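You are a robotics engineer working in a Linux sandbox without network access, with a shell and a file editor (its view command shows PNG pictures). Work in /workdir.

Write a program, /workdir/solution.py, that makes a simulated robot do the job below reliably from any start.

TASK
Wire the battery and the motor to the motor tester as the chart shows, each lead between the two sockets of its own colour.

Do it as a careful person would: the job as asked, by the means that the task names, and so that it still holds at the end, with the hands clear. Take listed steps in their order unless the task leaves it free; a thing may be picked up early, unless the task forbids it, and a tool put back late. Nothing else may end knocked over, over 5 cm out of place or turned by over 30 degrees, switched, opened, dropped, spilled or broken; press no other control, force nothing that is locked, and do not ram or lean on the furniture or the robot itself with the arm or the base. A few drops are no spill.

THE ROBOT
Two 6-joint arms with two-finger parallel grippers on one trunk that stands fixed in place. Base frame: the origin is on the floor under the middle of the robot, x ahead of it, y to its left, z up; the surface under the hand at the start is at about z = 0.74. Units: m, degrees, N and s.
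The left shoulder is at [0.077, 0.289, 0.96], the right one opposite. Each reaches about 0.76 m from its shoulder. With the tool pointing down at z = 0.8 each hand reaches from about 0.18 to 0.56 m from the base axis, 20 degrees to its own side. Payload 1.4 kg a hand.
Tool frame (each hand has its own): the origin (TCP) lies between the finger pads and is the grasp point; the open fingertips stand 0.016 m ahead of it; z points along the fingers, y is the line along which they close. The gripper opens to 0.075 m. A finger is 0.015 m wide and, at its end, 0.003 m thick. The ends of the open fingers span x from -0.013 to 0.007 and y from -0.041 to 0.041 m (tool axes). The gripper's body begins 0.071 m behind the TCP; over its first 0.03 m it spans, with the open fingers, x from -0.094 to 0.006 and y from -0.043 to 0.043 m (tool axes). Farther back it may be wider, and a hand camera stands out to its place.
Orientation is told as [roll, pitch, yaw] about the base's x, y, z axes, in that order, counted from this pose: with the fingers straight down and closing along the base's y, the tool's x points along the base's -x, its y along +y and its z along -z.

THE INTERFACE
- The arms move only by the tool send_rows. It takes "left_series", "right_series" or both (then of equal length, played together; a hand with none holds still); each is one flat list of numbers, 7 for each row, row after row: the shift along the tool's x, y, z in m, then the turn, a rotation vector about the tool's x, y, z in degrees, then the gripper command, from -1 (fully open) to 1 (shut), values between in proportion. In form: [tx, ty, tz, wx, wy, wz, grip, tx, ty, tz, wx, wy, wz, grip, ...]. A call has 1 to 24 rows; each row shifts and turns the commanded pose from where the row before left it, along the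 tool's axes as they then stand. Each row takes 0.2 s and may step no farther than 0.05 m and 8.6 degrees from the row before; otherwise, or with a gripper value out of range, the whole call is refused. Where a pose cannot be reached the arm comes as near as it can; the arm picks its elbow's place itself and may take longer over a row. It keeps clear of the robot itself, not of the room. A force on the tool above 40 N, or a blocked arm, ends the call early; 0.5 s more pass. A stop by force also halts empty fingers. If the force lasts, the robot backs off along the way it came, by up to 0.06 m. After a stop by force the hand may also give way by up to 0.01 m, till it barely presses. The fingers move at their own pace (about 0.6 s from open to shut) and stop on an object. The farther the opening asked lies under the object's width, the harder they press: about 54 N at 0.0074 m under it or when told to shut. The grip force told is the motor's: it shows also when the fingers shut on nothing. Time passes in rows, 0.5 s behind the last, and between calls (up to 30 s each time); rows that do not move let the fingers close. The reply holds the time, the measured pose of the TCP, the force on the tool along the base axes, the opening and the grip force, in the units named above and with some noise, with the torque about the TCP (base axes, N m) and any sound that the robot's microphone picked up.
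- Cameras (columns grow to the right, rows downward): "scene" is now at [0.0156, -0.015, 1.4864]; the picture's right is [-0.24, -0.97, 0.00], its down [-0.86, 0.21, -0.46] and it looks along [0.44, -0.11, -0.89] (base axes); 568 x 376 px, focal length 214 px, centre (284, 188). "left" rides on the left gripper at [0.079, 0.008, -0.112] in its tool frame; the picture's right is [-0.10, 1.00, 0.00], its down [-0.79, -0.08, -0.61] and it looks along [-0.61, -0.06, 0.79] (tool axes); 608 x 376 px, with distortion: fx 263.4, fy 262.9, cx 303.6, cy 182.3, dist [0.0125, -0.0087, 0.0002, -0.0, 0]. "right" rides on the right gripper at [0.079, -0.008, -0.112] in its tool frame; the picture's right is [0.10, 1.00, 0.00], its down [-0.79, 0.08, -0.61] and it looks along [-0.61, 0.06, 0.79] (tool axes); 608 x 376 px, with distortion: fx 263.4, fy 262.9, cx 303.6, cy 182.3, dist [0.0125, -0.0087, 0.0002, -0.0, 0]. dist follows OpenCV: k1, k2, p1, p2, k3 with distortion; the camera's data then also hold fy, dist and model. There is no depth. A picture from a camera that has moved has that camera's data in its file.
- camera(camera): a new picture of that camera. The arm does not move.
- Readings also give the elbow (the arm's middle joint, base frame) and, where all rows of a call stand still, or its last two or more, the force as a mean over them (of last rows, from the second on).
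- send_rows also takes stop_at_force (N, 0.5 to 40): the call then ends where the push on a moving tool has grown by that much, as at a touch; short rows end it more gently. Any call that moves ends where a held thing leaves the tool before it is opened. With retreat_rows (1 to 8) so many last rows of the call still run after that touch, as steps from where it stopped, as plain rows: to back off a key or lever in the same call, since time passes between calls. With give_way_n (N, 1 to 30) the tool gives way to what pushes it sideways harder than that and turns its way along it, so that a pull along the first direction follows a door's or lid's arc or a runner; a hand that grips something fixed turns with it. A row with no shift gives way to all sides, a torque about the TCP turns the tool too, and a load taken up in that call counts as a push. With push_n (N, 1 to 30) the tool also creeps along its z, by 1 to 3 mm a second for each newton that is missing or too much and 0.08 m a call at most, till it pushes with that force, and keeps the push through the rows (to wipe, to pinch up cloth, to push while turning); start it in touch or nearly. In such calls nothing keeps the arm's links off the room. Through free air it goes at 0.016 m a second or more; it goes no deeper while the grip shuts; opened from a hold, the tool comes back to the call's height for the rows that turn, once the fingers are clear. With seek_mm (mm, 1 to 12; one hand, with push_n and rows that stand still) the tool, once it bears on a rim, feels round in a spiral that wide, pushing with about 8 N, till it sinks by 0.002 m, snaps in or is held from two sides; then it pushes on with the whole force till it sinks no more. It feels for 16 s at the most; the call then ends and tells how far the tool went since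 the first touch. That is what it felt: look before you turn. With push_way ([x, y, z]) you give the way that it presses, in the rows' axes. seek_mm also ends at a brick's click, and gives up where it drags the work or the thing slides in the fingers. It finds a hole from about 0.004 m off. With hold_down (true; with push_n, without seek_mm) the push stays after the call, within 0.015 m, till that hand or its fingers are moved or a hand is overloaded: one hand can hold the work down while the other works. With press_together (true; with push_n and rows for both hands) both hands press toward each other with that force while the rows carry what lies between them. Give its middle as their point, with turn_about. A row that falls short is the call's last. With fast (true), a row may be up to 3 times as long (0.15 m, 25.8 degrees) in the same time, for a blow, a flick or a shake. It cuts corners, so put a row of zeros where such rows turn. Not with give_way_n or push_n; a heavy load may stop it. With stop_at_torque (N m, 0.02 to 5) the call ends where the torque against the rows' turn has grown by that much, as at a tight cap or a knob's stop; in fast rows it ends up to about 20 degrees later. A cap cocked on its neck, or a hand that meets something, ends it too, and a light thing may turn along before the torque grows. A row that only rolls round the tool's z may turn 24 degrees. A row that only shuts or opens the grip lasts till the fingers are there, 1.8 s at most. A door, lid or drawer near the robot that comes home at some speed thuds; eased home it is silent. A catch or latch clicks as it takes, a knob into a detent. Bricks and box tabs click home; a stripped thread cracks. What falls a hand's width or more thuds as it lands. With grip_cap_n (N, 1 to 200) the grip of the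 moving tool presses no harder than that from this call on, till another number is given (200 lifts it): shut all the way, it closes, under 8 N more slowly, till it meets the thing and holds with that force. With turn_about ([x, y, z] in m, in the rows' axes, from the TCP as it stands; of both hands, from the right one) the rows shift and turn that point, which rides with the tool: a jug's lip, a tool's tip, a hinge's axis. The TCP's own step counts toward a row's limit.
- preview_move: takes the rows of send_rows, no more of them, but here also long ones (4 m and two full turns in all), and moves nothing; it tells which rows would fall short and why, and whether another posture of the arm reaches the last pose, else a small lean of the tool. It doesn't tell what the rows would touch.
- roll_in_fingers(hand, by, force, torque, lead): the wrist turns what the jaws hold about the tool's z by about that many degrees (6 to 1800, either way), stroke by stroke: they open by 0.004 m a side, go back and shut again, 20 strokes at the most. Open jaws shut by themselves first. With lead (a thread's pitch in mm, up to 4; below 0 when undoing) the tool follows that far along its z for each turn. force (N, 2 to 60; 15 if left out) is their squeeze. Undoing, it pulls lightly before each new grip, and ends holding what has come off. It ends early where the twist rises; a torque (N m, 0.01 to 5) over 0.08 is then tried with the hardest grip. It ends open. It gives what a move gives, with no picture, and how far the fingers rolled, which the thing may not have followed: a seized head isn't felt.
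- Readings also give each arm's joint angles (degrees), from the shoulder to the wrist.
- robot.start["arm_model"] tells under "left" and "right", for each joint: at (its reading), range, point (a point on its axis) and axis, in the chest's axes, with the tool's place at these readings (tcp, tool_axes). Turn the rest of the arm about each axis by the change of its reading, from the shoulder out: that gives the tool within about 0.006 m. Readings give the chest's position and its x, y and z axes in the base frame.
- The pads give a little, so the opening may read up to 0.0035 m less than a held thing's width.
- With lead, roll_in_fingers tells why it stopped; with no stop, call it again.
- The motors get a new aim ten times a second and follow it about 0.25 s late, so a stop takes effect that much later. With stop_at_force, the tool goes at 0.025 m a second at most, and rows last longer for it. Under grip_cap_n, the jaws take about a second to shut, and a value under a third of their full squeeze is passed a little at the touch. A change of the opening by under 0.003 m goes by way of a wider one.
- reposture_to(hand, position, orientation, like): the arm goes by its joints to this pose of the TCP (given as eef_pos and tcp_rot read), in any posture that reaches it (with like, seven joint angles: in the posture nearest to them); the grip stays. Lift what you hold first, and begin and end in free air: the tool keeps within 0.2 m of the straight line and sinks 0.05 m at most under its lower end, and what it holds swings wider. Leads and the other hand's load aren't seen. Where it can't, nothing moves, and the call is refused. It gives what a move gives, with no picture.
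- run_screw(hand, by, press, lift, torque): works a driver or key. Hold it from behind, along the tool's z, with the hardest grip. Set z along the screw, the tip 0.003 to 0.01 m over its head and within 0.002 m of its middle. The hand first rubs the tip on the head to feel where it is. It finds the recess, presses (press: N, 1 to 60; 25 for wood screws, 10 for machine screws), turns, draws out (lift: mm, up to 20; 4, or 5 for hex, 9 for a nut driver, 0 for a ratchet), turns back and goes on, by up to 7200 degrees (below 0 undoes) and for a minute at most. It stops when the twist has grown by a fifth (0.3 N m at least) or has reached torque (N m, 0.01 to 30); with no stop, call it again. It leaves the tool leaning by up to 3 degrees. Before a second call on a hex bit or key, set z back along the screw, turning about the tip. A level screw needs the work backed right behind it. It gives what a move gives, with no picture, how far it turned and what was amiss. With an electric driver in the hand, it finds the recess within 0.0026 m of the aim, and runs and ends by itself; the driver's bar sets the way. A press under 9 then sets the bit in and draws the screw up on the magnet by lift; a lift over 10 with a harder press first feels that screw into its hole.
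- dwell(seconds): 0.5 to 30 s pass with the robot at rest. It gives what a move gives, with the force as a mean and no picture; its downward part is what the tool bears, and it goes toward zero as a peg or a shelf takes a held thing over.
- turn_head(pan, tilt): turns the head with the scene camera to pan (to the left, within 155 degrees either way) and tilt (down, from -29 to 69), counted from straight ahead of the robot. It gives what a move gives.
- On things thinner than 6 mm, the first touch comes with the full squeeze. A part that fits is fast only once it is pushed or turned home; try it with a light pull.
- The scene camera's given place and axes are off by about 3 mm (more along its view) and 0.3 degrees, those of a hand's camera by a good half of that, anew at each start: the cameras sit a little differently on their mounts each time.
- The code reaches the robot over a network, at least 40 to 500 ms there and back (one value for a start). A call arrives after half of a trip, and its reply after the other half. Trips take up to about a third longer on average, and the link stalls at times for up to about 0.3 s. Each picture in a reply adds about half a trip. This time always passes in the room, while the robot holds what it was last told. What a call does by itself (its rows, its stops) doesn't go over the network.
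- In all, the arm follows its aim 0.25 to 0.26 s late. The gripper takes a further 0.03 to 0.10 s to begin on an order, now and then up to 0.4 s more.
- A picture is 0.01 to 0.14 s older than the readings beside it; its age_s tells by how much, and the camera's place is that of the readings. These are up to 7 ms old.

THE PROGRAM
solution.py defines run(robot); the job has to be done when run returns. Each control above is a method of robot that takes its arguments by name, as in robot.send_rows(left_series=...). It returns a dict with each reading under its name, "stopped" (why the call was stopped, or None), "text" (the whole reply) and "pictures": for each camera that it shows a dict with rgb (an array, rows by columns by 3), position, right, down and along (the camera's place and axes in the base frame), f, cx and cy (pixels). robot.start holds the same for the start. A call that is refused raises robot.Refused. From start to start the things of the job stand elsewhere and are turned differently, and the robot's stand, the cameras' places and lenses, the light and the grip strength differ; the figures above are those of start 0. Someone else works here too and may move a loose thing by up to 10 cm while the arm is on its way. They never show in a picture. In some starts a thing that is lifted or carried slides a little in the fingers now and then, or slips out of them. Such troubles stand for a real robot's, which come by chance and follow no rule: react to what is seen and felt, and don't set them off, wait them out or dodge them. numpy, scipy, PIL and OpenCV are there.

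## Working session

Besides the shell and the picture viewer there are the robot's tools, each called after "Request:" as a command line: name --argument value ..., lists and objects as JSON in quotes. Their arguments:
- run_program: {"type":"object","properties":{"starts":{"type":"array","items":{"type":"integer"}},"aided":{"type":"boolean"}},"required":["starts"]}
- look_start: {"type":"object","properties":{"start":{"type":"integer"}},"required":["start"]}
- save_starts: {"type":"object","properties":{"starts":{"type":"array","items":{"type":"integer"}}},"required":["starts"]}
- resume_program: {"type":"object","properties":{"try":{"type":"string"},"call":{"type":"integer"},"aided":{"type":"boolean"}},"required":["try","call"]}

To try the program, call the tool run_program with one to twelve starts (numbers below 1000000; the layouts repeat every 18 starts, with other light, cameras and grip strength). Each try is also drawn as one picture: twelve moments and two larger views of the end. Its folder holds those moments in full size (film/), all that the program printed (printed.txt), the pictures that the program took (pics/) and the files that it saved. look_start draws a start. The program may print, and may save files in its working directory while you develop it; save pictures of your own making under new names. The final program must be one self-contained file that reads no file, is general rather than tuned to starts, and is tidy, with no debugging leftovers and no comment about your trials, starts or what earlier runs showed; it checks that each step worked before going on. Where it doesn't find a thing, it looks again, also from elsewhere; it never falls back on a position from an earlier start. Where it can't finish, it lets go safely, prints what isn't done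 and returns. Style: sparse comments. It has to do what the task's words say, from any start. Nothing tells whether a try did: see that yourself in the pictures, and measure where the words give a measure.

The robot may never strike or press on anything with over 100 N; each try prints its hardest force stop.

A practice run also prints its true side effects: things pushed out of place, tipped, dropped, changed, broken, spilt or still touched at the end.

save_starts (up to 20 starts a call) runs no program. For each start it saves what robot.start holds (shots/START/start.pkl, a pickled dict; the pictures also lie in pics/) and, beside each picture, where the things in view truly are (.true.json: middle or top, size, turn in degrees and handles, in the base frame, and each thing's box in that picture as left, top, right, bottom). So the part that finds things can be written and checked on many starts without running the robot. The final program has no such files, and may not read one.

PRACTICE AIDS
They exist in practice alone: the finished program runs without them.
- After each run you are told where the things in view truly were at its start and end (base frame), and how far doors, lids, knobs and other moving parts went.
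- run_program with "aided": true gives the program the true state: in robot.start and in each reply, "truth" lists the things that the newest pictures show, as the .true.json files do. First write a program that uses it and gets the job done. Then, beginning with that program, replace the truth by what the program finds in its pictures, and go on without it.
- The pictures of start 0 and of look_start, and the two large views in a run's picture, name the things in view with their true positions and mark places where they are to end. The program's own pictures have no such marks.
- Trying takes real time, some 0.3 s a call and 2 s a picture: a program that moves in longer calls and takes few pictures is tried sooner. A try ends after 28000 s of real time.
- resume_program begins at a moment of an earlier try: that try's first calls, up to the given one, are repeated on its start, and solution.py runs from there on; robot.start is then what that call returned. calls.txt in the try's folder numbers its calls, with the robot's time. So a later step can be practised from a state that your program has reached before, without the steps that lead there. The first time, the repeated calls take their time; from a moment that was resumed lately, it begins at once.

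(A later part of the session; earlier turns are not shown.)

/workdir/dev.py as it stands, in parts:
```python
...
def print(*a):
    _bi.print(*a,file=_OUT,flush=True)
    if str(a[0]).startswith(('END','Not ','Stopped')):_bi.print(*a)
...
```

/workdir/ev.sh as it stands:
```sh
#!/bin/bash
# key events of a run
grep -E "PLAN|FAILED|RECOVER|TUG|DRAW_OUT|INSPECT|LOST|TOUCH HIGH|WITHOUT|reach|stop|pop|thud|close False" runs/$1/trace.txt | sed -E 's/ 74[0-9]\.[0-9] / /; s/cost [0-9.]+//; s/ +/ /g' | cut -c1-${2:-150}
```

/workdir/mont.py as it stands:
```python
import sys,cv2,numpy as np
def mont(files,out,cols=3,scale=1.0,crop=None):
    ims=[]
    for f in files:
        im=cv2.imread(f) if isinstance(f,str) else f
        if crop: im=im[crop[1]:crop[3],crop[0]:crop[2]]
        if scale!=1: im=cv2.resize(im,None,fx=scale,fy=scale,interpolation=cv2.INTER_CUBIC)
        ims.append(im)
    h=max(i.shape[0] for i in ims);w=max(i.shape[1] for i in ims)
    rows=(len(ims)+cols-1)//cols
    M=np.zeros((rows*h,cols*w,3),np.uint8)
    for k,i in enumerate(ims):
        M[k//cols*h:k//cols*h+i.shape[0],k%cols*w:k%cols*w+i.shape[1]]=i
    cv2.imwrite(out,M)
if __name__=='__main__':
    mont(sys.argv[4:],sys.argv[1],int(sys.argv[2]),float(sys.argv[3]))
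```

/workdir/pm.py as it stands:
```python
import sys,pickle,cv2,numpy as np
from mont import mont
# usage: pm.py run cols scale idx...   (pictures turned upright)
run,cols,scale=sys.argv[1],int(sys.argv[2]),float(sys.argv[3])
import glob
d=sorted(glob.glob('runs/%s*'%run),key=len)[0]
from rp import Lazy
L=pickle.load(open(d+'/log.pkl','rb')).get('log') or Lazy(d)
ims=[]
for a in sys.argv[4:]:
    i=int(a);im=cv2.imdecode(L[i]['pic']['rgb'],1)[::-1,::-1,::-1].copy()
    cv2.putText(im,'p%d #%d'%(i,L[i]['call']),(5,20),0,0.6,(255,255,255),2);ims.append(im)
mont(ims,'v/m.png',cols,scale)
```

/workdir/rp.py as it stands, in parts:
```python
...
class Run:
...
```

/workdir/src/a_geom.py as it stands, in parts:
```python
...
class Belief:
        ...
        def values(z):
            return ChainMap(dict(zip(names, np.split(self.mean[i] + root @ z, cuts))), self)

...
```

View /workdir/v/m.png

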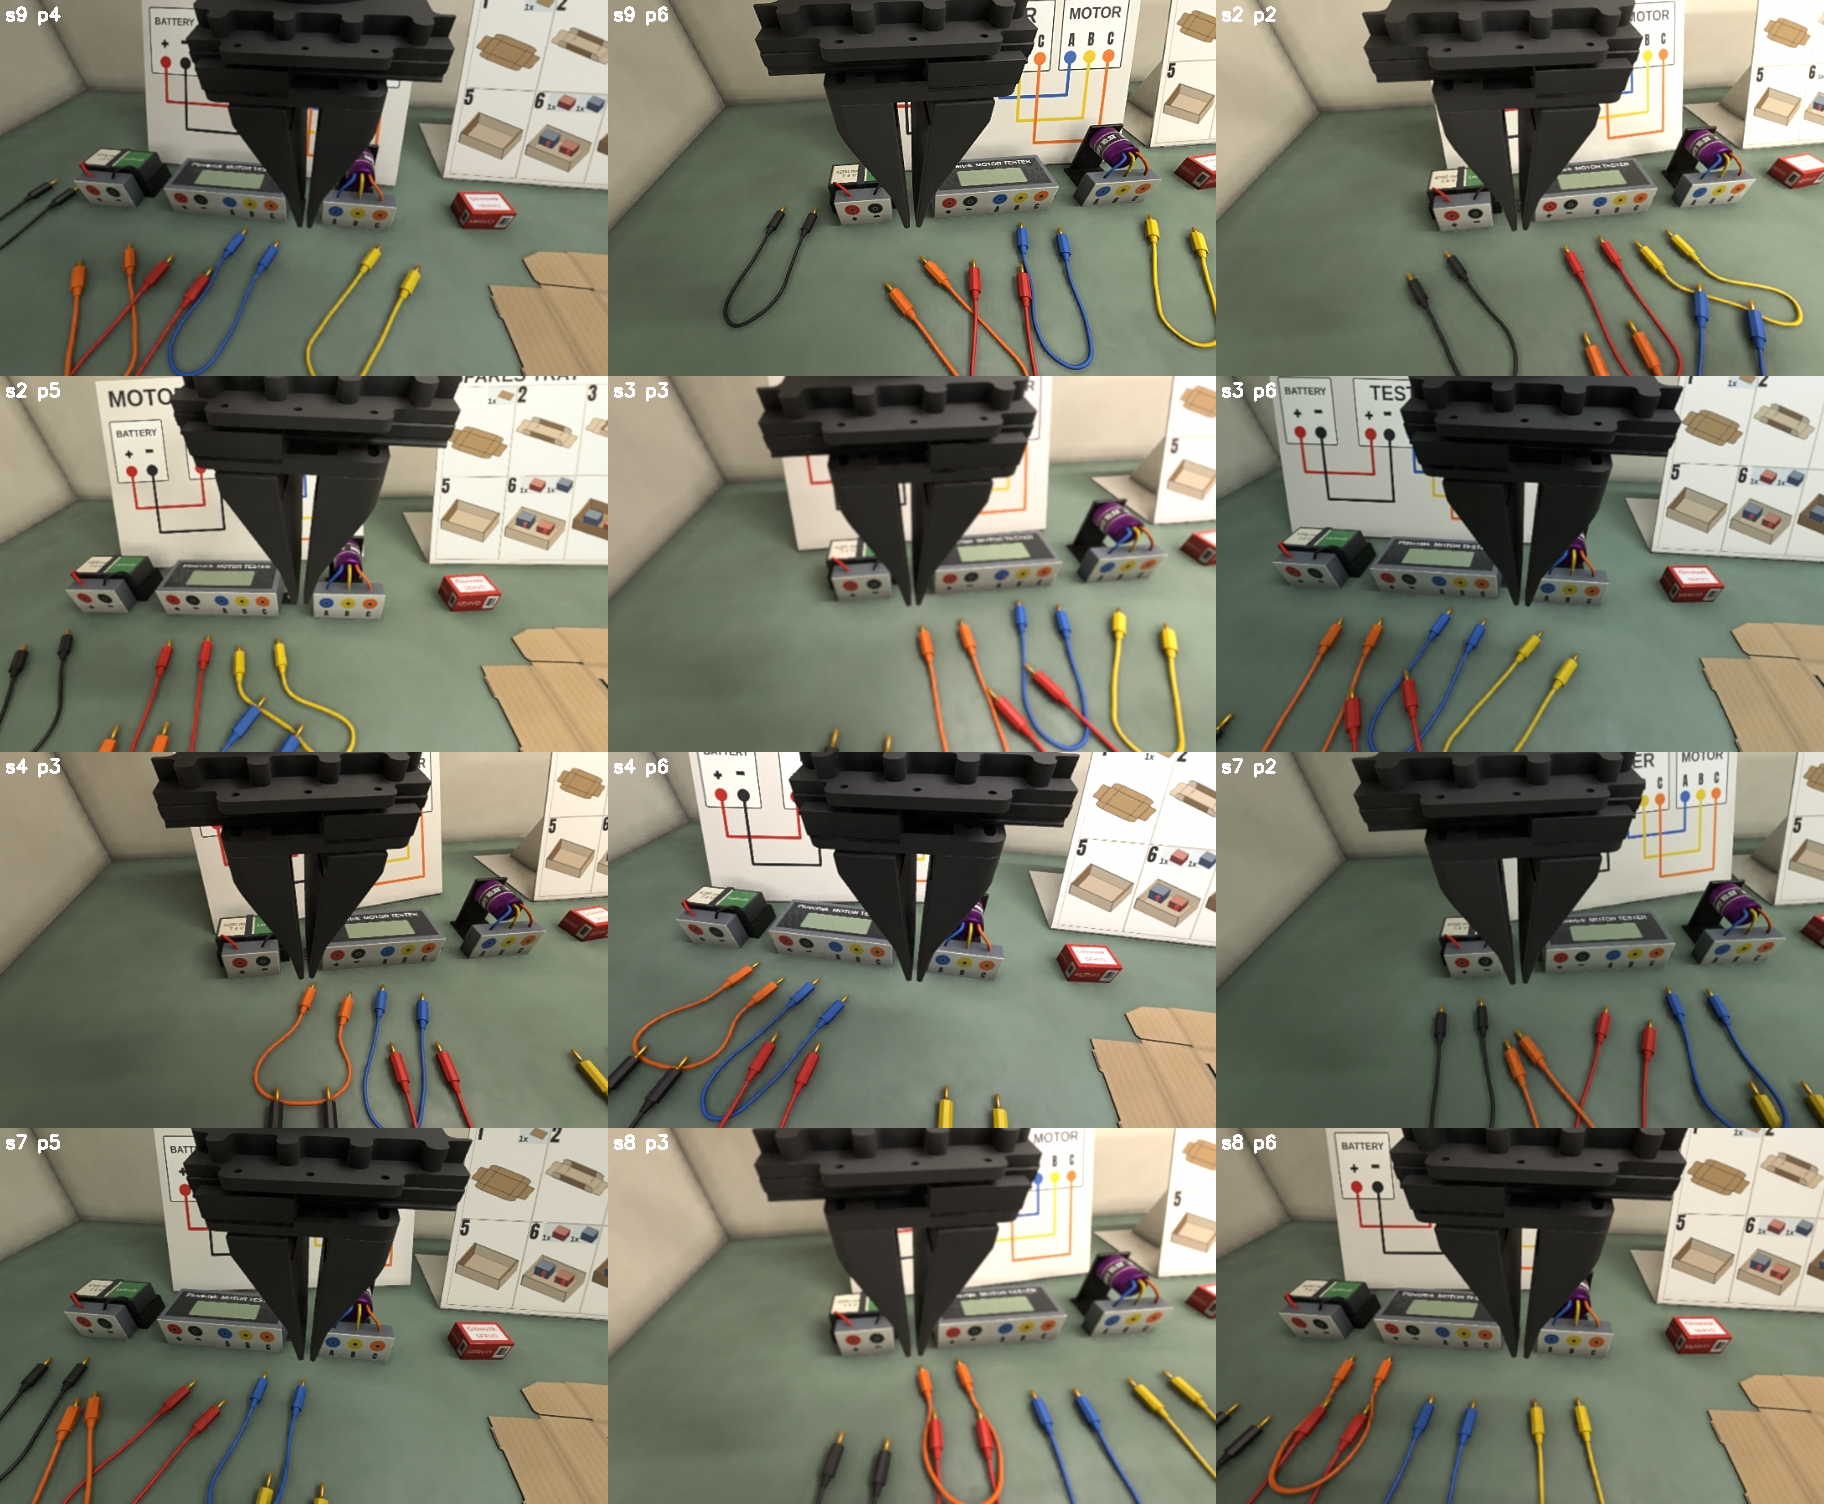

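```bash
cd /workdir; cat runs/015_start2/printed.txt | cut -c1-600 | head -20; cat > t21.py <<'E'
from rp import *
import sys
# history of seated depth (truth x of plugs at socket height), per run
for name in sys.argv[1:]:
    R=Run(name);hist={}
    for i in range(len(R.L)):
        for t in R.L[i]['truth'] or []:
            if 'plug' in t['name'] and abs(t['centre'][2]-0.77)<0.002 and abs(t['yaw']+90)%180 <6 or 'plug' in t['name'] and abs(t['centre'][2]-0.77)<0.002 and abs(t['yaw']+90)%180 >174:
                h=hist.setdefault(t['name'],[]);x=round(t['centre'][0]*1e3)
                if not h or h[-1][1]!=x:h.append((i,x))
    print(name)
    for k,h in hist.items():print('  ',k,h[-5:])
E
python3 t21.py 015_start2 015_start4 015_start6 015_start11 015_start12 015_start13
```

```text
END calls 464 pictures 118 filled 10 real 1058 cpu 42
015_start2
   red plug [(115, 481), (116, 478), (116, 481), (117, 478), (117, 481)]
   yellow plug [(115, 480), (116, 481), (116, 480), (117, 481), (117, 480)]
   black plug [(115, 481), (116, 480), (116, 481), (117, 480), (117, 481)]
   orange plug [(77, 481), (78, 460), (78, 481), (80, 477), (80, 481)]
   blue plug [(105, 436), (106, 460), (108, 480), (113, 460), (114, 480)]
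015_start4
   orange plug [(11, 461), (12, 481), (51, 459), (51, 481)]
   black plug [(110, 480), (111, 479), (111, 480), (112, 479), (112, 480)]
   yellow plug [(39, 457), (40, 481), (45, 458), (46, 481)]
   red plug [(110, 481), (111, 480), (111, 481), (112, 480), (112, 481)]
   blue plug [(100, 461), (101, 462), (102, 481), (107, 460), (107, 481)]
015_start6
   blue plug [(18, 531), (18, 510), (19, 531), (19, 512), (20, 531)]
   yellow plug [(27, 531), (88, 511), (89, 531), (94, 511), (95, 531)]
   orange plug [(96, 531), (97, 530), (97, 531), (98, 530), (98, 531)]
   black plug [(96, 530), (97, 529), (97, 530), (98, 529), (98, 530)]
   red plug [(72, 530), (78, 526), (78, 530)]
015_start11
   red plug [(109, 481), (110, 479), (110, 481), (111, 479), (111, 481)]
   blue plug [(27, 460), (28, 481), (33, 461), (34, 481)]
   yellow plug [(109, 480), (110, 481), (110, 480), (111, 481), (111, 480)]
   orange plug [(87, 481), (87, 460), (88, 481), (88, 476), (89, 481)]
   black plug [(103, 481), (104, 468), (104, 481), (106, 463), (106, 481)]
015_start12
   blue plug [(71, 481), (72, 480), (72, 481), (73, 480), (73, 481)]
   yellow plug [(22, 461), (23, 481), (28, 459), (29, 481)]
   orange plug [(71, 481), (72, 480), (72, 481), (73, 480), (73, 481)]
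   red plug [(46, 435), (48, 477), (49, 481), (54, 460), (55, 481)]
   black plug [(71, 479), (72, 481), (72, 479), (73, 481), (73, 479)]
015_start13
   blue plug [(107, 480), (108, 479), (108, 480), (109, 479), (109, 480)]
   orange plug [(23, 481), (27, 441), (27, 481), (28, 458), (28, 481)]
   red plug [(37, 481), (78, 460), (79, 481), (79, 461), (80, 481)]
   yellow plug [(70, 481), (89, 435), (89, 481), (91, 477), (91, 481)]
   black plug [(107, 481), (108, 480), (108, 481), (109, 480), (109, 481)]
```

```bash
cd /workdir; cat > t21.py <<'E'
from rp import *
import sys
for name in sys.argv[1:]:
    R=Run(name);hist={}
    for i in range(len(R.L)):
        for t in R.L[i]['truth'] or []:
            a=(t['yaw']+90+90)%180-90
            if 'plug' in t['name'] and abs(t['centre'][2]-0.77)<0.002 and abs(a)<6:
                h=hist.setdefault((t['name'],round(t['centre'][1]/0.05+0.3)),[]);x=round(t['centre'][0]*1e3)
                if not h or h[-1][1]!=x:h.append((i,x,round(a,1),round(t['tilt'],1)))
    print(name)
    top=max(h[-1][1] for h in hist.values())
    for k,h in hist.items():
        if h[-1][1]<top-1:print('  ',k,h[-5:])
E
python3 t21.py 015_start2 015_start4 015_start6 015_start11 015_start12 015_start13 015_start5 015_start7 015_start8 015_start10; python3 - <<'E'
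import pickle
e=pickle.load(open('/workdir/runs/015_start2/log/0117.pkl','rb'))
for t in e['truth']: print(t)
E
```

```text
{'name': 'black lead', 'centre': [0.431, 0.004, 0.785], 'corners': [[0.427, 0.064, 0.765], [0.43, -0.051, 0.771], [0.453, -0.056, 0.77], [0.452, 0.07, 0.77]], 'top_z': 0.816}
{'name': 'black plug', 'centre': [0.48, 0.07, 0.77], 'size': [0.012, 0.012, 0.042], 'yaw': -90.0, 'tilt': 90, 'foot_top_z': [0.763, 0.777]}
{'name': 'black plug', 'centre': [0.481, -0.056, 0.77], 'size': [0.012, 0.012, 0.042], 'yaw': 90.0, 'tilt': 90, 'foot_top_z': [0.761, 0.778]}
{'name': 'orange lead', 'centre': [0.41, -0.229, 0.763], 'corners': [[0.43, -0.158, 0.768], [0.37, -0.247, 0.762], [0.453, -0.293, 0.77], [0.453, -0.152, 0.77]], 'top_z': 0.78}
{'name': 'orange plug', 'centre': [0.481, -0.293, 0.77], 'size': [0.012, 0.012, 0.042], 'yaw': -91.0, 'tilt': 89, 'foot_top_z': [0.764, 0.777]}
{'name': 'orange plug', 'centre': [0.481, -0.152, 0.77], 'size': [0.012, 0.012, 0.042], 'yaw': -89.0, 'tilt': 90, 'foot_top_z': [0.764, 0.776]}
{'name': 'red lead', 'centre': [0.422, 0.045, 0.761], 'corners': [[0.424, -0.027, 0.765], [0.45, -0.028, 0.77], [0.453, 0.099, 0.77], [0.429, 0.102, 0.769]], 'top_z': 0.776}
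{'name': 'red plug', 'centre': [0.478, -0.028, 0.77], 'size': [0.012, 0.012, 0.042], 'yaw': -91.0, 'tilt': 90, 'foot_top_z': [0.764, 0.776]}
{'name': 'red plug', 'centre': [0.481, 0.1, 0.77], 'size': [0.012, 0.012, 0.042], 'yaw': -88.0, 'tilt': 90, 'foot_top_z': [0.762, 0.779]}
{'name': 'blue lead', 'centre': [0.443, -0.141, 0.77], 'corners': [[0.428, -0.076, 0.771], [0.434, -0.232, 0.769], [0.452, -0.236, 0.77], [0.449, -0.078, 0.765]], 'top_z': 0.775}
{'name': 'blue plug', 'centre': [0.48, -0.237, 0.77], 'size': [0.012, 0.012, 0.042], 'yaw': -92.0, 'tilt': 90, 'foot_top_z': [0.764, 0.776]}
{'name': 'blue plug', 'centre': [0.48, -0.096, 0.77], 'size': [0.012, 0.012, 0.042], 'yaw': -90.0, 'tilt': 90, 'foot_top_z': [0.761, 0.779]}
{'name': 'yellow lead', 'centre': [0.403, -0.207, 0.756], 'corners': [[0.435, -0.13, 0.766], [0.369, -0.245, 0.743], [0.452, -0.265, 0.77], [0.453, -0.125, 0.769]], 'top_z': 0.77}
{'name': 'yellow plug', 'centre': [0.481, -0.124, 0.77], 'size': [0.012, 0.012, 0.042], 'yaw': -89.0, 'tilt': 91, 'foot_top_z': [0.763, 0.776]}
{'name': 'yellow plug', 'centre': [0.48, -0.265, 0.77], 'size': [0.012, 0.012, 0.042], 'yaw': -90.0, 'tilt': 90, 'foot_top_z': [0.764, 0.776]}
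{'name': 'servo box', 'centre': [0.528, -0.435, 0.756], 'size': [0.058, 0.042, 0.032], 'yaw': -84.0, 'tilt': 0, 'foot_top_z': [0.74, 0.772]}Traceback (most recent call last):
  File "/workdir/t21.py", line 7, in <module>
    a=(t['yaw']+90+90)%180-90
       ~^^^^^^^
KeyError: 'yaw'
```

```bash
cd /workdir; sed -i "s/a=(t\['yaw'\]+90+90)%180-90/a=(t.get('yaw',0)+90+90)%180-90/" t21.py; python3 t21.py 015_start2 015_start4 015_start6 015_start11 015_start12 015_start13 015_start5 015_start7 015_start8 015_start10
```

```text
015_start2
   ('red plug', 0) [(10, 459, 0.0, 93), (11, 481, 0.0, 91), (48, 480, 4.0, 91), (52, 479, 5.0, 90), (55, 478, 1.0, 90)]
   ('black plug', 1) [(45, 443, 1.0, 89)]
   ('orange plug', -5) [(77, 438, 0.0, 91)]
015_start4
   ('black plug', 5) [(19, 457, 1.0, 93), (21, 476, 1.0, 90), (22, 479, 1.0, 90)]
015_start6
   ('black plug', 2) [(56, 486, 0.0, 92), (57, 509, 0.0, 92), (58, 529, 0.0, 91)]
   ('red plug', 5) [(78, 526, 4.0, 90)]
015_start11
   ('red plug', 4) [(14, 461, 1.0, 91), (15, 479, 1.0, 91)]
015_start12
   ('orange plug', -5) [(39, 443, 0.0, 90)]
   ('black plug', 2) [(62, 479, 1.0, 90)]
015_start13
   ('blue plug', -2) [(10, 458, 0.0, 91), (11, 479, 0.0, 91)]
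015_start5
015_start7
015_start8
015_start10
```

```bash
cd /workdir; show(){ grep -E " p($2) " runs/015_start$1/trace.txt | grep -E "push|IN |close|heard|soft" | cut -c1-170; grep -A0 -E "heard" runs/015_start$1/trace.txt | head -0; echo; }; awk '/ p1[89] | p2[012] /,/IN /' runs/015_start4/trace.txt | grep -E "push|IN |heard|close" | head -20 | cut -c1-170; echo; awk '/ p57 /,/IN /' runs/015_start6/trace.txt | grep -E "push|IN |heard|close" | head -8 | cut -c1-170; echo;  awk '/ p14 /,/IN /' runs/015_start11/trace.txt | grep -E "push|IN |heard|close" | head -8 | cut -c1-170; echo; awk '/ p61 /,/IN /' runs/015_start12/trace.txt | grep -E "push|IN |heard|close" | head -8 | cut -c1-170; echo; awk '/ p10 /,/IN /' runs/015_start13/trace.txt | grep -E "push|IN |heard|close" | head -8 | cut -c1-170; echo; grep -h depth runs/015_start{2,4,6,11,12,13}/trace.txt | grep -v push | awk '{printf "%s %s %s %s; ", $2,$4,$5,$6} END{print ""}'
```

```text
    #72 p20 push 4 from [-1.4 -0.3  0.7] depth 5.6 [ 7.2 -0.6  0.6] [-3.0, 0.3, 0.6]
    #73 p20 push 13 from [ 7.2 -0.6  0.6] depth 13.0 [18.2 -1.   0.2] [-11.6, 0.1, -6.1]
    #74 p20 push 15 from [18.2 -1.   0.2] depth 13.3 [19.3 -0.9  1.3] [-8.3, -0.7, -2.9]
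    #75 p20 push 17 from [19.3 -0.9  1.3] depth 13.1 [19.9 -1.   1.2] [-16.4, -0.5, -8.2]
    #76 p20 push 0 from [19.9 -1.   1.2] depth 14.8 [14.8 -1.1 -1.5] [0.3, -0.8, -5.8]
    #81 p21 close True h 23.9 w 10.8
      #82 left ['heard: snap'] [-6.5, -1.0, -5.8]
    #82 p21 push 13 from [12.1 -1.2  0.8] depth 14.2 [19.4 -0.6  3.5] [-6.5, -1.0, -5.8]
    #83 p21 push 0 from [19.4 -0.6  3.5] depth 15.8 [15.8 -0.9  1. ] [1.5, -0.8, 0.0]
    #85 p21 IN ('battery', 'black') bla[479 220 770 y1 t90] bla[344 130 746 y-59 t90]
    #97 p24 close True h 0.6 w 10.6
    #102 p26 PLUG_IN FAILED ('tester', 'black') bla[479 220 770 y1 t90] bla[436 92 768 y1 t90]

    #239 p57 push 4 from [-2.8 -0.3 -0.3] depth 5.9 [7.5 0.2 0.3] [-1.5, 0.6, 0.1]
    #240 p57 push 13 from [7.5 0.2 0.3] depth 10.7 [15.9  1.3  1.5] [-14.9, 1.9, -1.8]
      #241 left ['heard: snap'] [-9.4, -1.7, 3.6]
    #241 p57 push 15 from [15.9  1.3  1.5] depth 12.6 [18.6  1.2  2.5] [-9.4, -1.7, 3.6]
    #242 p57 push 0 from [18.6  1.2  2.5] depth 13.7 [13.7 -0.6 -0.6] [-2.4, 1.6, -1.2]
    #244 p57 IN ('tester', 'black') bla[529 94 770 y0 t91] bla[530 220 770 y1 t91]

    #48 p14 push 4 from [-2.5 -0.6  0.5] depth 6.5 [8.1 0.1 0.5] [-5.5, 0.9, -1.2]
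    #49 p14 push 13 from [8.1 0.1 0.5] depth 11.5 [16.7  0.6  2. ] [-13.0, 1.3, -2.9]
      #50 left ['heard: snap'] [-7.3, -0.8, -1.2]
    #50 p14 push 15 from [16.7  0.6  2. ] depth 12.7 [18.7  0.8  3.4] [-7.3, -0.8, -1.2]
    #51 p14 push 0 from [18.7  0.8  3.4] depth 14.4 [14.4 -1.   0.2] [0.7, -0.2, -0.1]
    #53 p14 IN ('tester', 'red') red[479 172 770 y1 t91] red[413 72 746 y-45 t90]

    #256 p61 push 4 from [-0.8 -0.5 -0.1] depth 6.6 [ 8.2 -0.6 -0.1] [-0.6, -1.9, -1.6]
    #257 p61 push 13 from [ 8.2 -0.6 -0.1] depth 13.6 [18.8 -0.1  0.3] [-12.9, 2.7, -6.7]
    #258 p61 push 15 from [18.8 -0.1  0.3] depth 14.2 [20.2 -0.3  1.1] [-8.7, -2.9, -0.9]
    #259 p61 push 17 from [20.2 -0.3  1.1] depth 15.4 [22.2  0.4  1. ] [-13.7, 0.8, -9.4]
      #260 left ['heard: snap'] [1.4, 0.0, -5.0]
    #260 p61 push 0 from [22.2  0.4  1. ] depth 16.8 [16.8 -3.2 -2. ] [1.4, 0.0, -5.0]
    #262 p61 IN ('battery', 'black') bla[393 171 746 y57 t90] bla[479 70 770 y1 t90]

    #33 p10 push 4 from [-2.2  0.   1.2] depth 6.1 [ 7.7  0.1 -0.5] [-4.0, -0.9, -2.6]
    #34 p10 push 13 from [ 7.7  0.1 -0.5] depth 11.7 [16.9  0.2  0.8] [-11.6, -0.3, -2.4]
      #35 right ['heard: snap'] [-10.3, 1.7, -1.6]
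    #35 p10 push 15 from [16.9  0.2  0.8] depth 14.0 [20.   0.   2.3] [-10.3, 1.7, -1.6]
    #36 p10 push 0 from [20.   0.   2.3] depth 15.0 [15.   1.6 -0.5] [-0.2, 0.0, -4.0]
    #38 p10 IN ('tester', 'blue') blu[479 -96 770 y0 t91] blu[396 -214 746 y-56 t90]

p56 battery red 0.0; p56 battery black 14.6; p57 battery black 13.9; p57 tester red 12.0; p58 tester red 12.1; p58 tester yellow 14.0; p59 motor yellow 13.5; p114 battery red 14.3; p114 battery black 13.8; p115 battery black 13.6; p115 tester red 15.3; p115 tester black 14.5; p115 tester blue 11.5; p116 tester red 11.7; p116 tester blue 12.5; p116 tester yellow 15.2; p116 tester orange 14.1; p117 tester orange 14.5; p117 motor blue 13.5; p117 motor yellow 14.2; p117 motor orange 15.0; p86 tester blue 13.5; p87 motor blue 0.0; p95 tester blue 15.5; p96 motor blue 0.0; p108 battery red 14.4; p108 battery black 13.6; p109 battery black 13.3; p109 tester red 13.6; p109 tester blue 14.9; p109 tester yellow 15.2; p110 tester red 14.3; p110 tester blue 14.6; p110 tester yellow 14.7; p110 tester orange 14.7; p111 battery black 13.6; p111 tester red 14.4; p111 tester black 14.5; p111 tester blue 15.0; p112 tester orange 14.6; p112 motor blue 13.2; p112 motor yellow 14.5; p112 motor orange 14.4; p84 motor yellow 14.7; p95 battery red 14.8; p95 battery black 14.1; p96 battery black 13.3; p96 tester red 13.4; p96 tester blue 14.6; p96 tester yellow 14.8; p97 tester red 13.4; p97 tester black 13.2; p97 tester blue 14.7; p97 tester yellow 14.2; p97 tester orange 14.4; p98 tester orange 14.9; p98 motor blue 14.3; p98 motor yellow 14.4; p98 motor orange 13.3; p108 battery red 14.5; p108 battery black 14.9; p109 battery black 14.4; p109 tester red 12.9; p109 tester black 14.7; p109 tester blue 14.7; p109 tester yellow 14.1; p110 tester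 black 0.0; p110 tester blue 14.9; p110 tester yellow 13.2; p110 tester orange 13.9; p110 motor blue 14.5; p111 motor blue 14.8; p111 motor yellow 14.4; p111 motor orange 14.3; p70 battery red 14.5; p70 battery black 13.3; p71 battery black 13.3; p71 tester red 15.0; p71 tester black 14.7; p71 tester blue 14.6; p72 tester red 14.4; p72 tester blue 14.2; p72 tester yellow 13.7; p72 tester orange 14.0; p73 tester orange 14.0; p73 motor blue 13.4; p73 motor yellow 12.9; p73 motor orange 14.8; p106 battery red 13.4; p106 battery black 14.0; p107 battery black 14.2; p107 tester red 14.5; p107 tester black 14.3; p107 tester blue 13.7; p108 tester red 14.5; p108 tester black 14.7; p108 tester blue 13.1; p108 tester yellow 13.9; p108 tester orange 12.3; p109 tester orange 14.6; p109 motor blue 13.0; p109 motor yellow 14.3; p109 motor orange 14.1; 
```

```bash
cd /workdir; ./ev.sh 015_start2 200 | sed -n 1,22p; python3 pm.py 015_start2 3 1.0 39 40 41 42 43 44 46 48 52
```

```text
#14 p5 t=16 PLAN right red (422 -43 y11 p0.6) lean 20 tester red[421 -42 746 y11 t90] red[430 -90 746 y11 t90]
#42 p11 t=57 PLAN left red (443 -95 y-7 p0.2) lean 20 battery red[481 -28 770 y0 t91] red[435 -99 746 y-8 t90]
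#70 p17 t=101 PLAN right yellow (424 -127 y17 p0.1) lean 20 tester yel[417 -134 746 y14 t90] yel[429 -181 746 y14 t90]
#107 p25 t=155 PLAN right yellow (471 -159 y-3 p-0.0) lean 20 motor yel[481 -124 770 y0 t90] yel[467 -167 746 y-4 t90]
#133 p31 t=194 PLAN left black (406 147 y34 p0.1) lean 20 battery bla[408 139 746 y32 t90] bla[434 98 746 y32 t90]
#163 p38 t=236 RECOVER black bla[481 70 770 y1 t91] bla[441 93 746 y39 t90]
#165 p39 t=238 PLAN left black (439 101 y38 p0.1) lean 20 tester bla[481 70 770 y1 t91] bla[441 93 746 y39 t90]
 #168 p40 PICK FAILED h 49.6 bla[481 70 770 y1 t91] bla[441 93 746 y39 t90]
#168 p40 t=245 PLAN left black (439 102 y40 p0.1) lean 20 tester bla[481 70 770 y1 t91] bla[441 93 746 y39 t90]
 #183 left ['stopped in row 18 (left hand): the arm was blocked; the commanded pose is now the measured one'] [1.9, 7.4, 0.6]
 #188 left ['stopped in row 14 (left hand): the arm was blocked; the commanded pose is now the measured one'] [2.5, 2.0, -0.1]
 #191 left ['heard: pop'] [1.9, 7.9, 3.2]
 #194 left ['stopped in row 21 (left hand): the arm was blocked; the commanded pose is now the measured one'] [0.1, 1.3, -0.4]
 #203 left ['stopped in row 9 (left hand): the arm was blocked; the commanded pose is now the measured one'] [-1.6, 3.6, -1.2]
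 #211 p54 PLUG_IN FAILED ('tester', 'black') bla[480 70 770 y1 t90] bla[447 -40 763 y0 t89]
#220 p55 t=336 INSPECT 5
#229 p59 t=348 PLAN right black (390 -67 y-38 p-0.1) lean 20 tester bla[480 70 770 y1 t90] bla[373 -73 765 y-39 t90]
 #232 p60 PICK FAILED h 45.9 bla[480 70 770 y1 t90] bla[373 -73 765 y-39 t90]
#232 p60 t=352 PLAN right black (394 -81 y-39 p-0.1) lean 20 tester bla[480 70 770 y1 t90] bla[373 -73 765 y-39 t90]
 #236 p61 PICK FAILED h 47.1 bla[480 70 770 y1 t90] bla[373 -73 765 y-39 t90]
#236 p61 t=356 RECOVER red red[478 -28 770 y1 t90] red[375 3 748 y-78 t74]
#239 p62 t=360 PLAN right red (378 11 y90 p0.3) lean 32 battery red[478 -28 770 y1 t90] red[375 3 748 y-78 t74]
```

View /workdir/v/m.png

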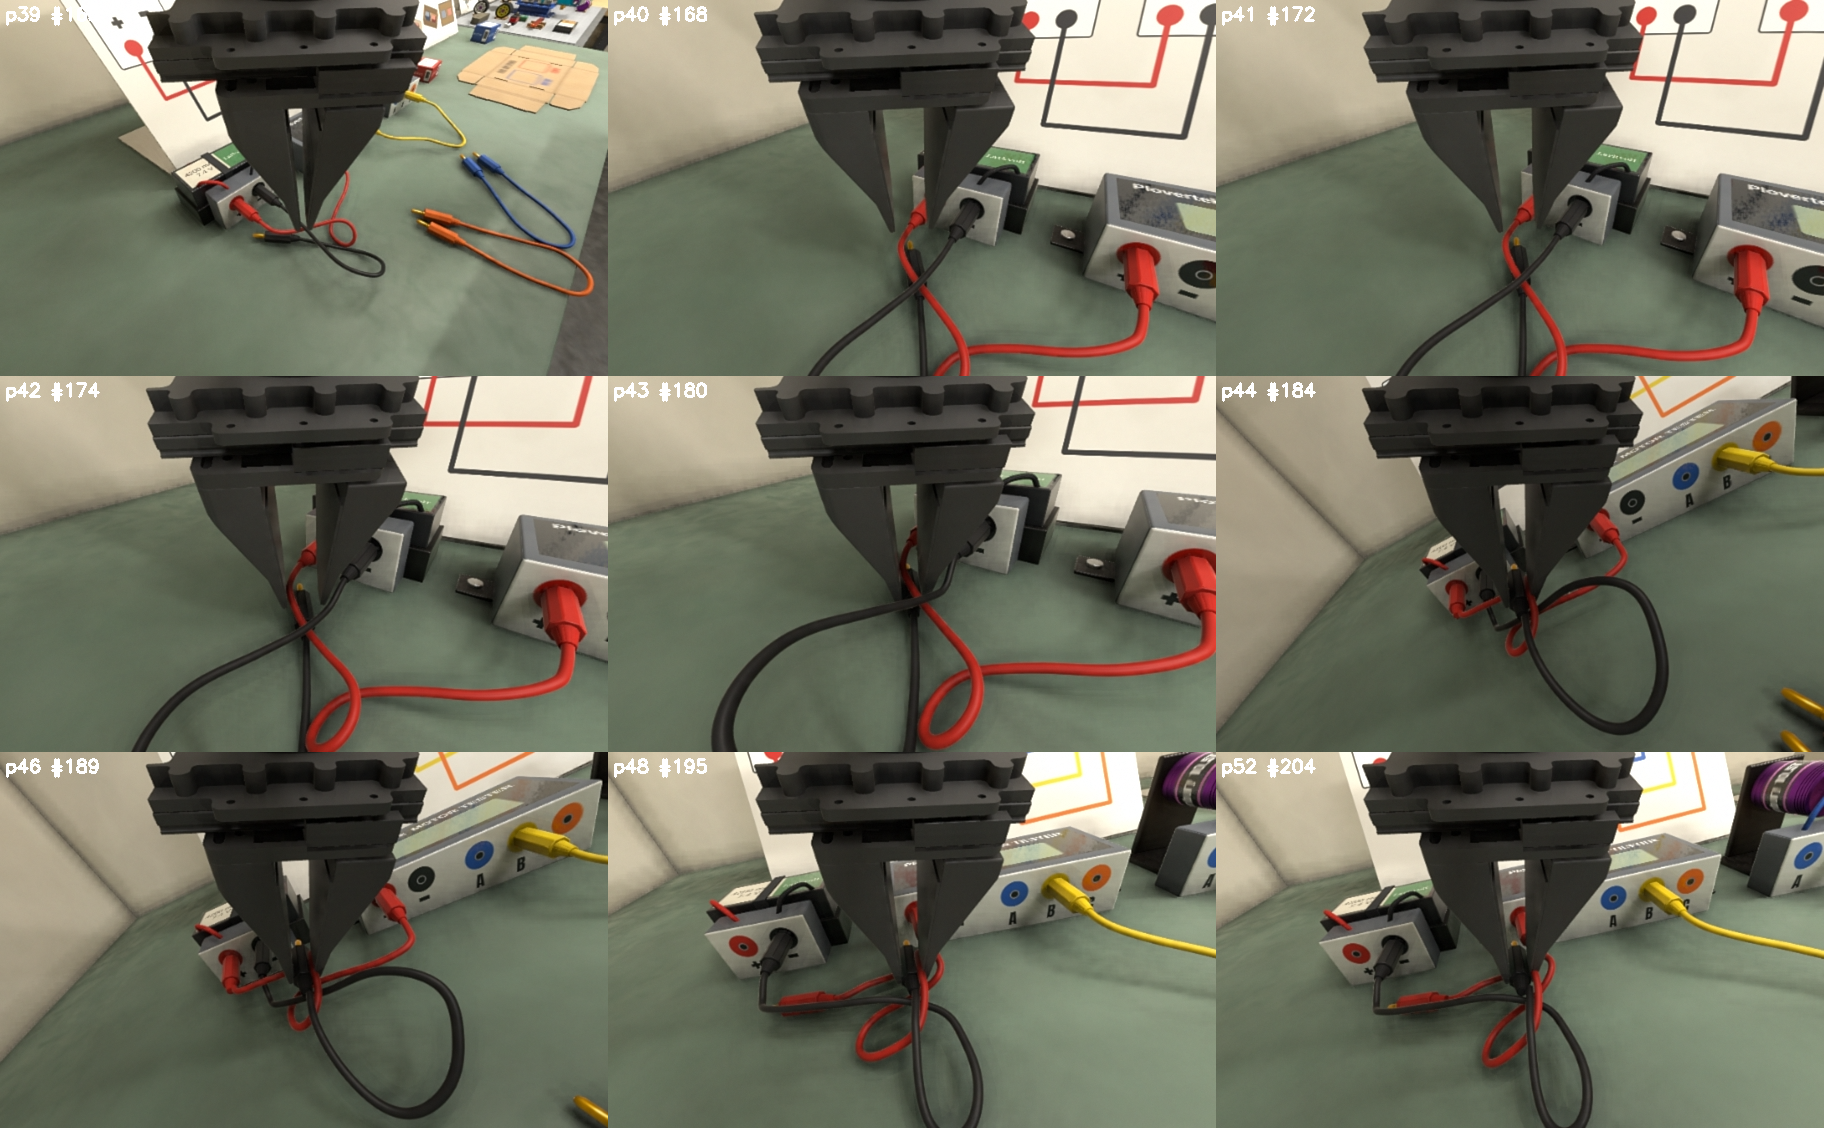

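```bash
cd /workdir; seg(){ awk -v a=" p$2 " -v b="PLUG_IN FAILED" 'index($0,a){f=1} f{print} f&&index($0,b){exit}' runs/015_start$1/trace.txt | grep -vE "scan|soft" | cut -c1-175 | sed -E 's/ +/ /g' | tail -${3:-12}; echo; }; seg 4 24 5; seg 4 66 6; seg 4 73 6; seg 8 45 6; seg 8 125 6; seg 2 82 6; seg 13 81 6
```

```text
 #93 p24 follow True (334 129 746.1 y-61 p2.5)
 #97 p24 close True h 0.6 w 10.6
 #98 p25 watch far q0.63 (18 -0 -18.6 y-1 p20.7) w 10.6 world (335 128 745.9 y-62 p0.4) bla[479 220 770 y1 t90] bla[345 129 746 y-60 t89]
 #102 p26 watch far q0.33 (19 -0 -18.3 y-0 p21.5) w 10.5 world (424 89 768.3 y0 p0.9) bla[479 220 770 y1 t90] bla[436 92 768 y1 t90]
 #102 p26 PLUG_IN FAILED ('tester', 'black') bla[479 220 770 y1 t90] bla[436 92 768 y1 t90]

 #292 p66 follow True (386 29 745.5 y-16 p1.8)
 #294 p67 follow True (386 29 745.3 y-16 p1.4)
 #298 p67 close True h 1.6 w 10.9
 #299 p68 watch far q0.94 (10 -0 -17.2 y0 p21.5) w 10.9 world (386 28 745.3 y-17 p1.2) blu[414 77 746 y-13 t90] blu[398 29 746 y-16 t90]
 #303 p69 watch far q0.96 (10 0 -17.1 y0 p3.9) w 11.0 world (426 -88 770.2 y-1 p-18.0) blu[401 55 746 y49 t90] blu[438 -87 771 y0 t106]
 #303 p69 PLUG_IN FAILED ('motor', 'blue') blu[401 55 746 y49 t90] blu[438 -87 771 y0 t106]

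 #323 p73 follow True (391 63 746.7 y1 p-1.7)
 #325 p74 follow True (391 63 747.9 y1 p-1.9)
 #329 p74 close True h 1.4 w 11.0
 #330 p75 watch far q0.83 (-3 0 -7.6 y-0 p17.8) w 11.0 world (385 65 748.6 y1 p-2.2) blu[393 43 746 y-31 t90] blu[393 64 753 y2 t92]
 #334 p76 watch far q0.76 (-3 0 -7.1 y0 p17.1) w 11.0 world (423 51 767.2 y0 p-0.1) blu[424 47 746 y-25 t90] blu[432 50 771 y1 t90]
 #334 p76 PLUG_IN FAILED ('tester', 'blue') blu[424 47 746 y-25 t90] blu[432 50 771 y1 t90]

 #186 p45 follow True (342 228 745.7 y61 p1.5)
 #188 p46 follow True (342 227 745.9 y61 p0.7)
 #193 p46 close True h 2.2 w 10.8
 #194 p47 watch far q1.00 (11 -0 -17.3 y-0 p19.2) w 10.8 world (341 230 746.1 y61 p-0.8) bla[341 225 746 y60 t90] bla[430 94 770 y0 t91]
 #198 p48 watch far q1.00 (12 -0 -20.0 y0 p7.5) w 10.8 world (393 225 765.0 y3 p-12.5) bla[390 221 767 y2 t104] bla[430 94 770 y0 t91]
 #198 p48 PLUG_IN FAILED ('battery', 'black') bla[390 221 767 y2 t104] bla[430 94 770 y0 t91]

 #547 p126 follow True (336 220 747.8 y87 p17.9)
 #549 p127 follow True (336 220 747.9 y87 p18.0)
 #553 p127 close True h 1.2 w 11.2
 #554 p128 watch far q0.95 (1 -0 -9.5 y-0 p18.3) w 11.2 world (336 220 748.5 y87 p16.9) red[431 122 770 y0 t90] red[339 214 748 y98 t75]
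 #558 p129 watch far q0.82 (1 -0 -9.7 y-0 p18.3) w 11.1 world (386 251 767.3 y3 p-0.5) red[431 122 770 y0 t90] red[387 245 768 y1 t92]
 #558 p129 PLUG_IN FAILED ('battery', 'red') red[431 122 770 y0 t90] red[387 245 768 y1 t92]

 #322 p82 follow True (378 10 747.8 y86 p17.3)
 #324 p83 follow True (379 11 748.0 y85 p16.7)
 #328 p83 close True h 0.8 w 10.4
 #329 p84 watch far q0.79 (-0 0 -10.3 y1 p33.8) w 10.4 world (378 12 747.6 y87 p18.3) red[478 -28 770 y0 t90] red[377 4 748 y-76 t73]
 #333 p85 watch far q0.74 (-2 0 -12.5 y1 p42.8) w 10.4 world (436 105 766.3 y3 p9.2) red[478 -27 770 y-2 t90] red[433 98 770 y180 t92]
 #333 p85 PLUG_IN FAILED ('battery', 'red') red[478 -27 770 y-2 t90] red[433 98 770 y180 t92]

 #306 p81 follow True (405 -113 746.2 y48 p5.0)
 #308 p82 follow True (405 -115 748.1 y48 p6.2)
 #312 p82 close True h 1.0 w 10.9
 #313 p83 watch far q1.00 (-2 0 -9.4 y-0 p28.2) w 10.9 world (403 -117 747.9 y47 p10.0) yel[395 -127 751 y46 t79] yel[481 -265 770 y0 t90]
 #317 p84 watch far q1.00 (-2 0 -9.6 y-0 p28.1) w 10.9 world (443 -115 764.9 y3 p0.4) yel[432 -124 768 y1 t88] yel[481 -265 770 y0 t90]
 #317 p84 PLUG_IN FAILED ('tester', 'yellow') yel[432 -124 768 y1 t88] yel[481 -265 770 y0 t90]
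```

```bash
cd /workdir; seg(){ awk -v a=" p$2 " -v b="PLUG_IN FAILED" 'index($0,a){f=1} f{print} f&&index($0,b){exit}' runs/015_start$1/trace.txt | grep -vE "scan|soft" | cut -c1-175 | sed -E 's/ +/ /g' | head -${3:-12}; echo; }; seg 11 52 22; seg 13 44 22
```

```text
 #212 p52 watch near q0.75 (10 -0 -16.5 y-0 p21.2) w 10.9 world (439 48 769.0 y0 p-0.2) ora[459 48 769 y1 t91] ora[388 121 746 y88 t90]
 #214 p52 push 4 from [-1.5 0.1 0.3] depth 6.4 [8. 0.7 0.2] [-6.9, 0.8, -0.1]
 #215 left ['heard: snap'] [-10.0, 0.4, -3.1]
 #215 p52 push 13 from [8. 0.7 0.2] depth 14.5 [19.7 2. 2.1] [-10.0, 0.4, -3.1]
 #216 p52 push 0 from [19.7 2. 2.1] depth 15.3 [15.3 -0.2 -0.5] [-1.8, 0.5, -0.7]
 #218 p52 IN ('tester', 'orange') ora[481 48 770 y0 t90] ora[393 121 746 y90 t90]
#221 p53 t=334 PLAN right orange (372 122 746.0 y90 p-0.1) lean 20 motor cost 0.2 ora[481 48 770 y0 t90] ora[393 121 746 y90 t90]
 #225 p54 follow True (371 124 745.8 y90 p1.3)
 #227 p55 follow True (371 124 745.9 y90 p0.6)
 #232 p55 close True h 3.2 w 10.8
 #233 p56 watch far q0.70 (1 0 -14.5 y0 p19.7) w 10.8 world (372 124 746.5 y90 p-0.3) ora[481 48 770 y0 t90] ora[393 122 747 y90 t90]
 #237 p57 watch far q1.00 (1 0 -14.7 y0 p20.5) w 10.8 world (417 -91 767.3 y0 p0.9) ora[481 48 770 y1 t90] ora[438 -97 774 y-1 t89]
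 #239 p58 watch near q1.00 (1 0 -14.9 y1 p20.5) w 10.8 world (441 -92 769.9 y-0 p-0.1) ora[481 48 770 y1 t90] ora[461 -100 776 y-1 t90]
 #241 p58 push 4 from [-1.5 0.2 -0.1] depth 0.9 [ 2.5 -0.5 -0.9] [-7.5, -0.5, 0.7]
 #242 p59 watch TOUCH q1.00 (1 0 -14.9 y1 p20.6) w 10.8 world (447 -93 767.4 y-0 p0.9) ora[481 48 770 y1 t90] ora[467 -101 775 y-2 t89]
 #245 p60 watch far q1.00 (1 0 -15.1 y1 p20.7) w 10.8 world (417 -94 763.7 y0 p0.4) ora[481 48 770 y1 t90] ora[441 -102 772 y-1 t90]
 #247 p61 watch near q1.00 (1 0 -15.2 y1 p20.7) w 10.8 world (440 -92 771.5 y-0 p-0.4) ora[481 48 770 y1 t90] ora[463 -100 780 y-1 t91]
 #249 p62 watch near q1.00 (1 0 -15.3 y1 p20.8) w 10.8 world (443 -90 770.9 y-0 p-0.2) ora[481 48 770 y1 t90] ora[466 -98 780 y-1 t91]
 #251 p63 watch near q1.00 (1 0 -15.2 y1 p20.8) w 10.8 world (444 -91 769.9 y0 p-0.0) ora[481 48 770 y1 t90] ora[466 -99 779 y-1 t91]
 #253 p63 push 4 from [-1.9 -0. 0.5] depth -1.5 [ 0.1 -0.8 -1. ] [-8.4, -0.1, 0.9]
 #254 p64 watch TOUCH q1.00 (1 0 -15.3 y1 p20.9) w 10.8 world (446 -93 769.0 y0 p1.1) ora[481 48 770 y1 t90] ora[467 -101 777 y-2 t89]
 #257 p65 watch far q1.00 (1 0 -15.4 y1 p20.8) w 10.8 world (417 -92 764.1 y0 p0.7) ora[481 48 770 y1 t90] ora[440 -100 772 y-2 t90]

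 #182 p44 watch near q0.92 (9 0 -15.6 y1 p21.0) w 10.7 world (467 -260 769.4 y2 p-0.0) yel[316 -187 746 y82 t90] yel[458 -266 769 y0 t91]
 #184 p44 push 4 from [-2.5 -0.3 0.3] depth 7.3 [ 8.9 -1.5 1.2] [-0.7, 0.3, 0.3]
 #185 p44 push 13 from [ 8.9 -1.5 1.2] depth 10.2 [15.4 -0.9 2.5] [-9.6, -1.0, -0.6]
 #186 p44 push 15 from [15.4 -0.9 2.5] depth 10.7 [16.7 -1.4 3.2] [-11.5, -0.7, 3.2]
 #187 right ['heard: snap'] [-15.9, -1.1, -6.8]
 #187 p44 push 17 from [16.7 -1.4 3.2] depth 13.4 [20.2 -1.4 3.8] [-15.9, -1.1, -6.8]
 #188 p44 push 0 from [20.2 -1.4 3.8] depth 15.3 [15.3 -1.5 0.8] [0.0, 0.2, 0.5]
 #190 p44 IN ('motor', 'yellow') yel[315 -185 746 y93 t90] yel[481 -265 770 y0 t91]
#193 p45 t=295 PLAN right yellow (321 -183 747.9 y89 p13.8) lean 20 tester cost 0.0 yel[315 -185 746 y93 t90] yel[481 -265 770 y0 t91]
 #196 p46 follow True (321 -184 748.0 y95 p8.6)
 #198 p47 follow True (320 -184 747.7 y95 p6.7)
 #202 p47 close True h 0.5 w 11.3
 #203 p48 watch far q0.86 (16 -0 -10.9 y1 p19.0) w 11.3 world (321 -184 751.5 y96 p2.0) yel[315 -181 747 y94 t90] yel[481 -265 770 y0 t91]
 #207 p49 watch far q0.86 (16 -0 -11.2 y1 p19.5) w 11.3 world (439 -116 767.5 y2 p0.8) yel[440 -121 764 y0 t93] yel[481 -265 770 y0 t90]
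 #209 p50 watch near q0.75 (16 -0 -11.3 y1 p19.7) w 11.3 world (463 -118 768.5 y1 p-0.0) yel[464 -123 765 y-2 t94] yel[481 -265 770 y0 t90]
 #211 p51 watch near q0.67 (16 -0 -11.3 y1 p19.8) w 11.3 world (467 -119 769.9 y1 p-0.1) yel[467 -124 766 y-2 t94] yel[481 -265 770 y0 t90]
 #213 p51 push 4 from [-3.5 -0.6 0.2] depth -3.3 [-1.7 -0.5 -1.2] [-7.1, 0.6, 4.0]
 #214 p52 watch TOUCH q0.75 (18 -0 -12.3 y1 p19.2) w 11.3 world (470 -118 768.8 y2 p1.6) yel[467 -124 766 y0 t92] yel[481 -265 770 y0 t90]
 #217 p53 watch far q0.93 (17 -0 -12.6 y1 p19.7) w 11.3 world (445 -122 764.4 y2 p0.9) yel[443 -128 761 y-1 t93] yel[481 -265 770 y0 t90]
 #219 p54 watch near q0.75 (18 -0 -12.6 y1 p19.7) w 11.3 world (464 -114 772.0 y1 p-0.2) yel[462 -121 769 y-2 t94] yel[481 -265 770 y0 t90]
 #221 p55 watch near q0.75 (18 -0 -12.5 y1 p19.7) w 11.3 world (467 -117 770.2 y1 p-0.2) yel[465 -123 767 y-2 t94] yel[481 -265 770 y0 t90]
 #223 p55 push 4 from [-1.8 -0.7 -0.9] depth -1.4 [ 0.2 -1.6 -1.7] [-9.0, -0.8, 3.6]
```

```bash
cd /workdir; cat ringv.py; python3 pm.py 015_start11 3 1.0 55 56 57 58 61 63; cp v/m.png v/m1.png; python3 pm.py 015_start13 3 1.0 45 46 47 48 49 51; python3 -c "
from mont import mont
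mont(['v/m1.png','v/m.png'],'v/m.png',1,1.0)"
```

```text
from rp import *
# usage: ringv.py run idx...  : ring and held-plug fits, enlarged
R=Run(sys.argv[1]);j=R.job;ims=[]
for a in sys.argv[2:]:
    i=int(a);v=R.view(i,True);b=j.belief;cam=v.camera(b);sc=j.scene
    sc.mask_seated(v,0.0005)
    sc.mask(v,v.own_camera(b),S.in_hand(b)(S.plug_hull(0.001)));sc.mask(v,v.own_camera(b),S.in_hand(b)(S.pin_hull()))
    held=v.hand(b)@S.in_hand(b);c=cam.pixels(held.along(S.TIP).p).astype(int)
    C=Canvas(v,(c[0]-110,c[1]-60,c[0]+110,c[1]+50),5)
    for d,col in v.rings_in_sight(b,S.PANELS):
        for o in v.socket_edges(cam,sc.socket(d,col),col,2):C.outline(o,cam,sc.socket(d,col))
        C.dots(cam.pixels(sc.socket(d,col).p),(255,255,0))
    C.dots(cam.pixels(held(S.plug_outline(cam,held)[0])),(0,255,255),1.2)
    ims.append(C.done('p%d'%i))
mont(ims,'v/m.png',1 if len(ims)<4 else 2,1 if len(ims)<4 else 0.7)
```

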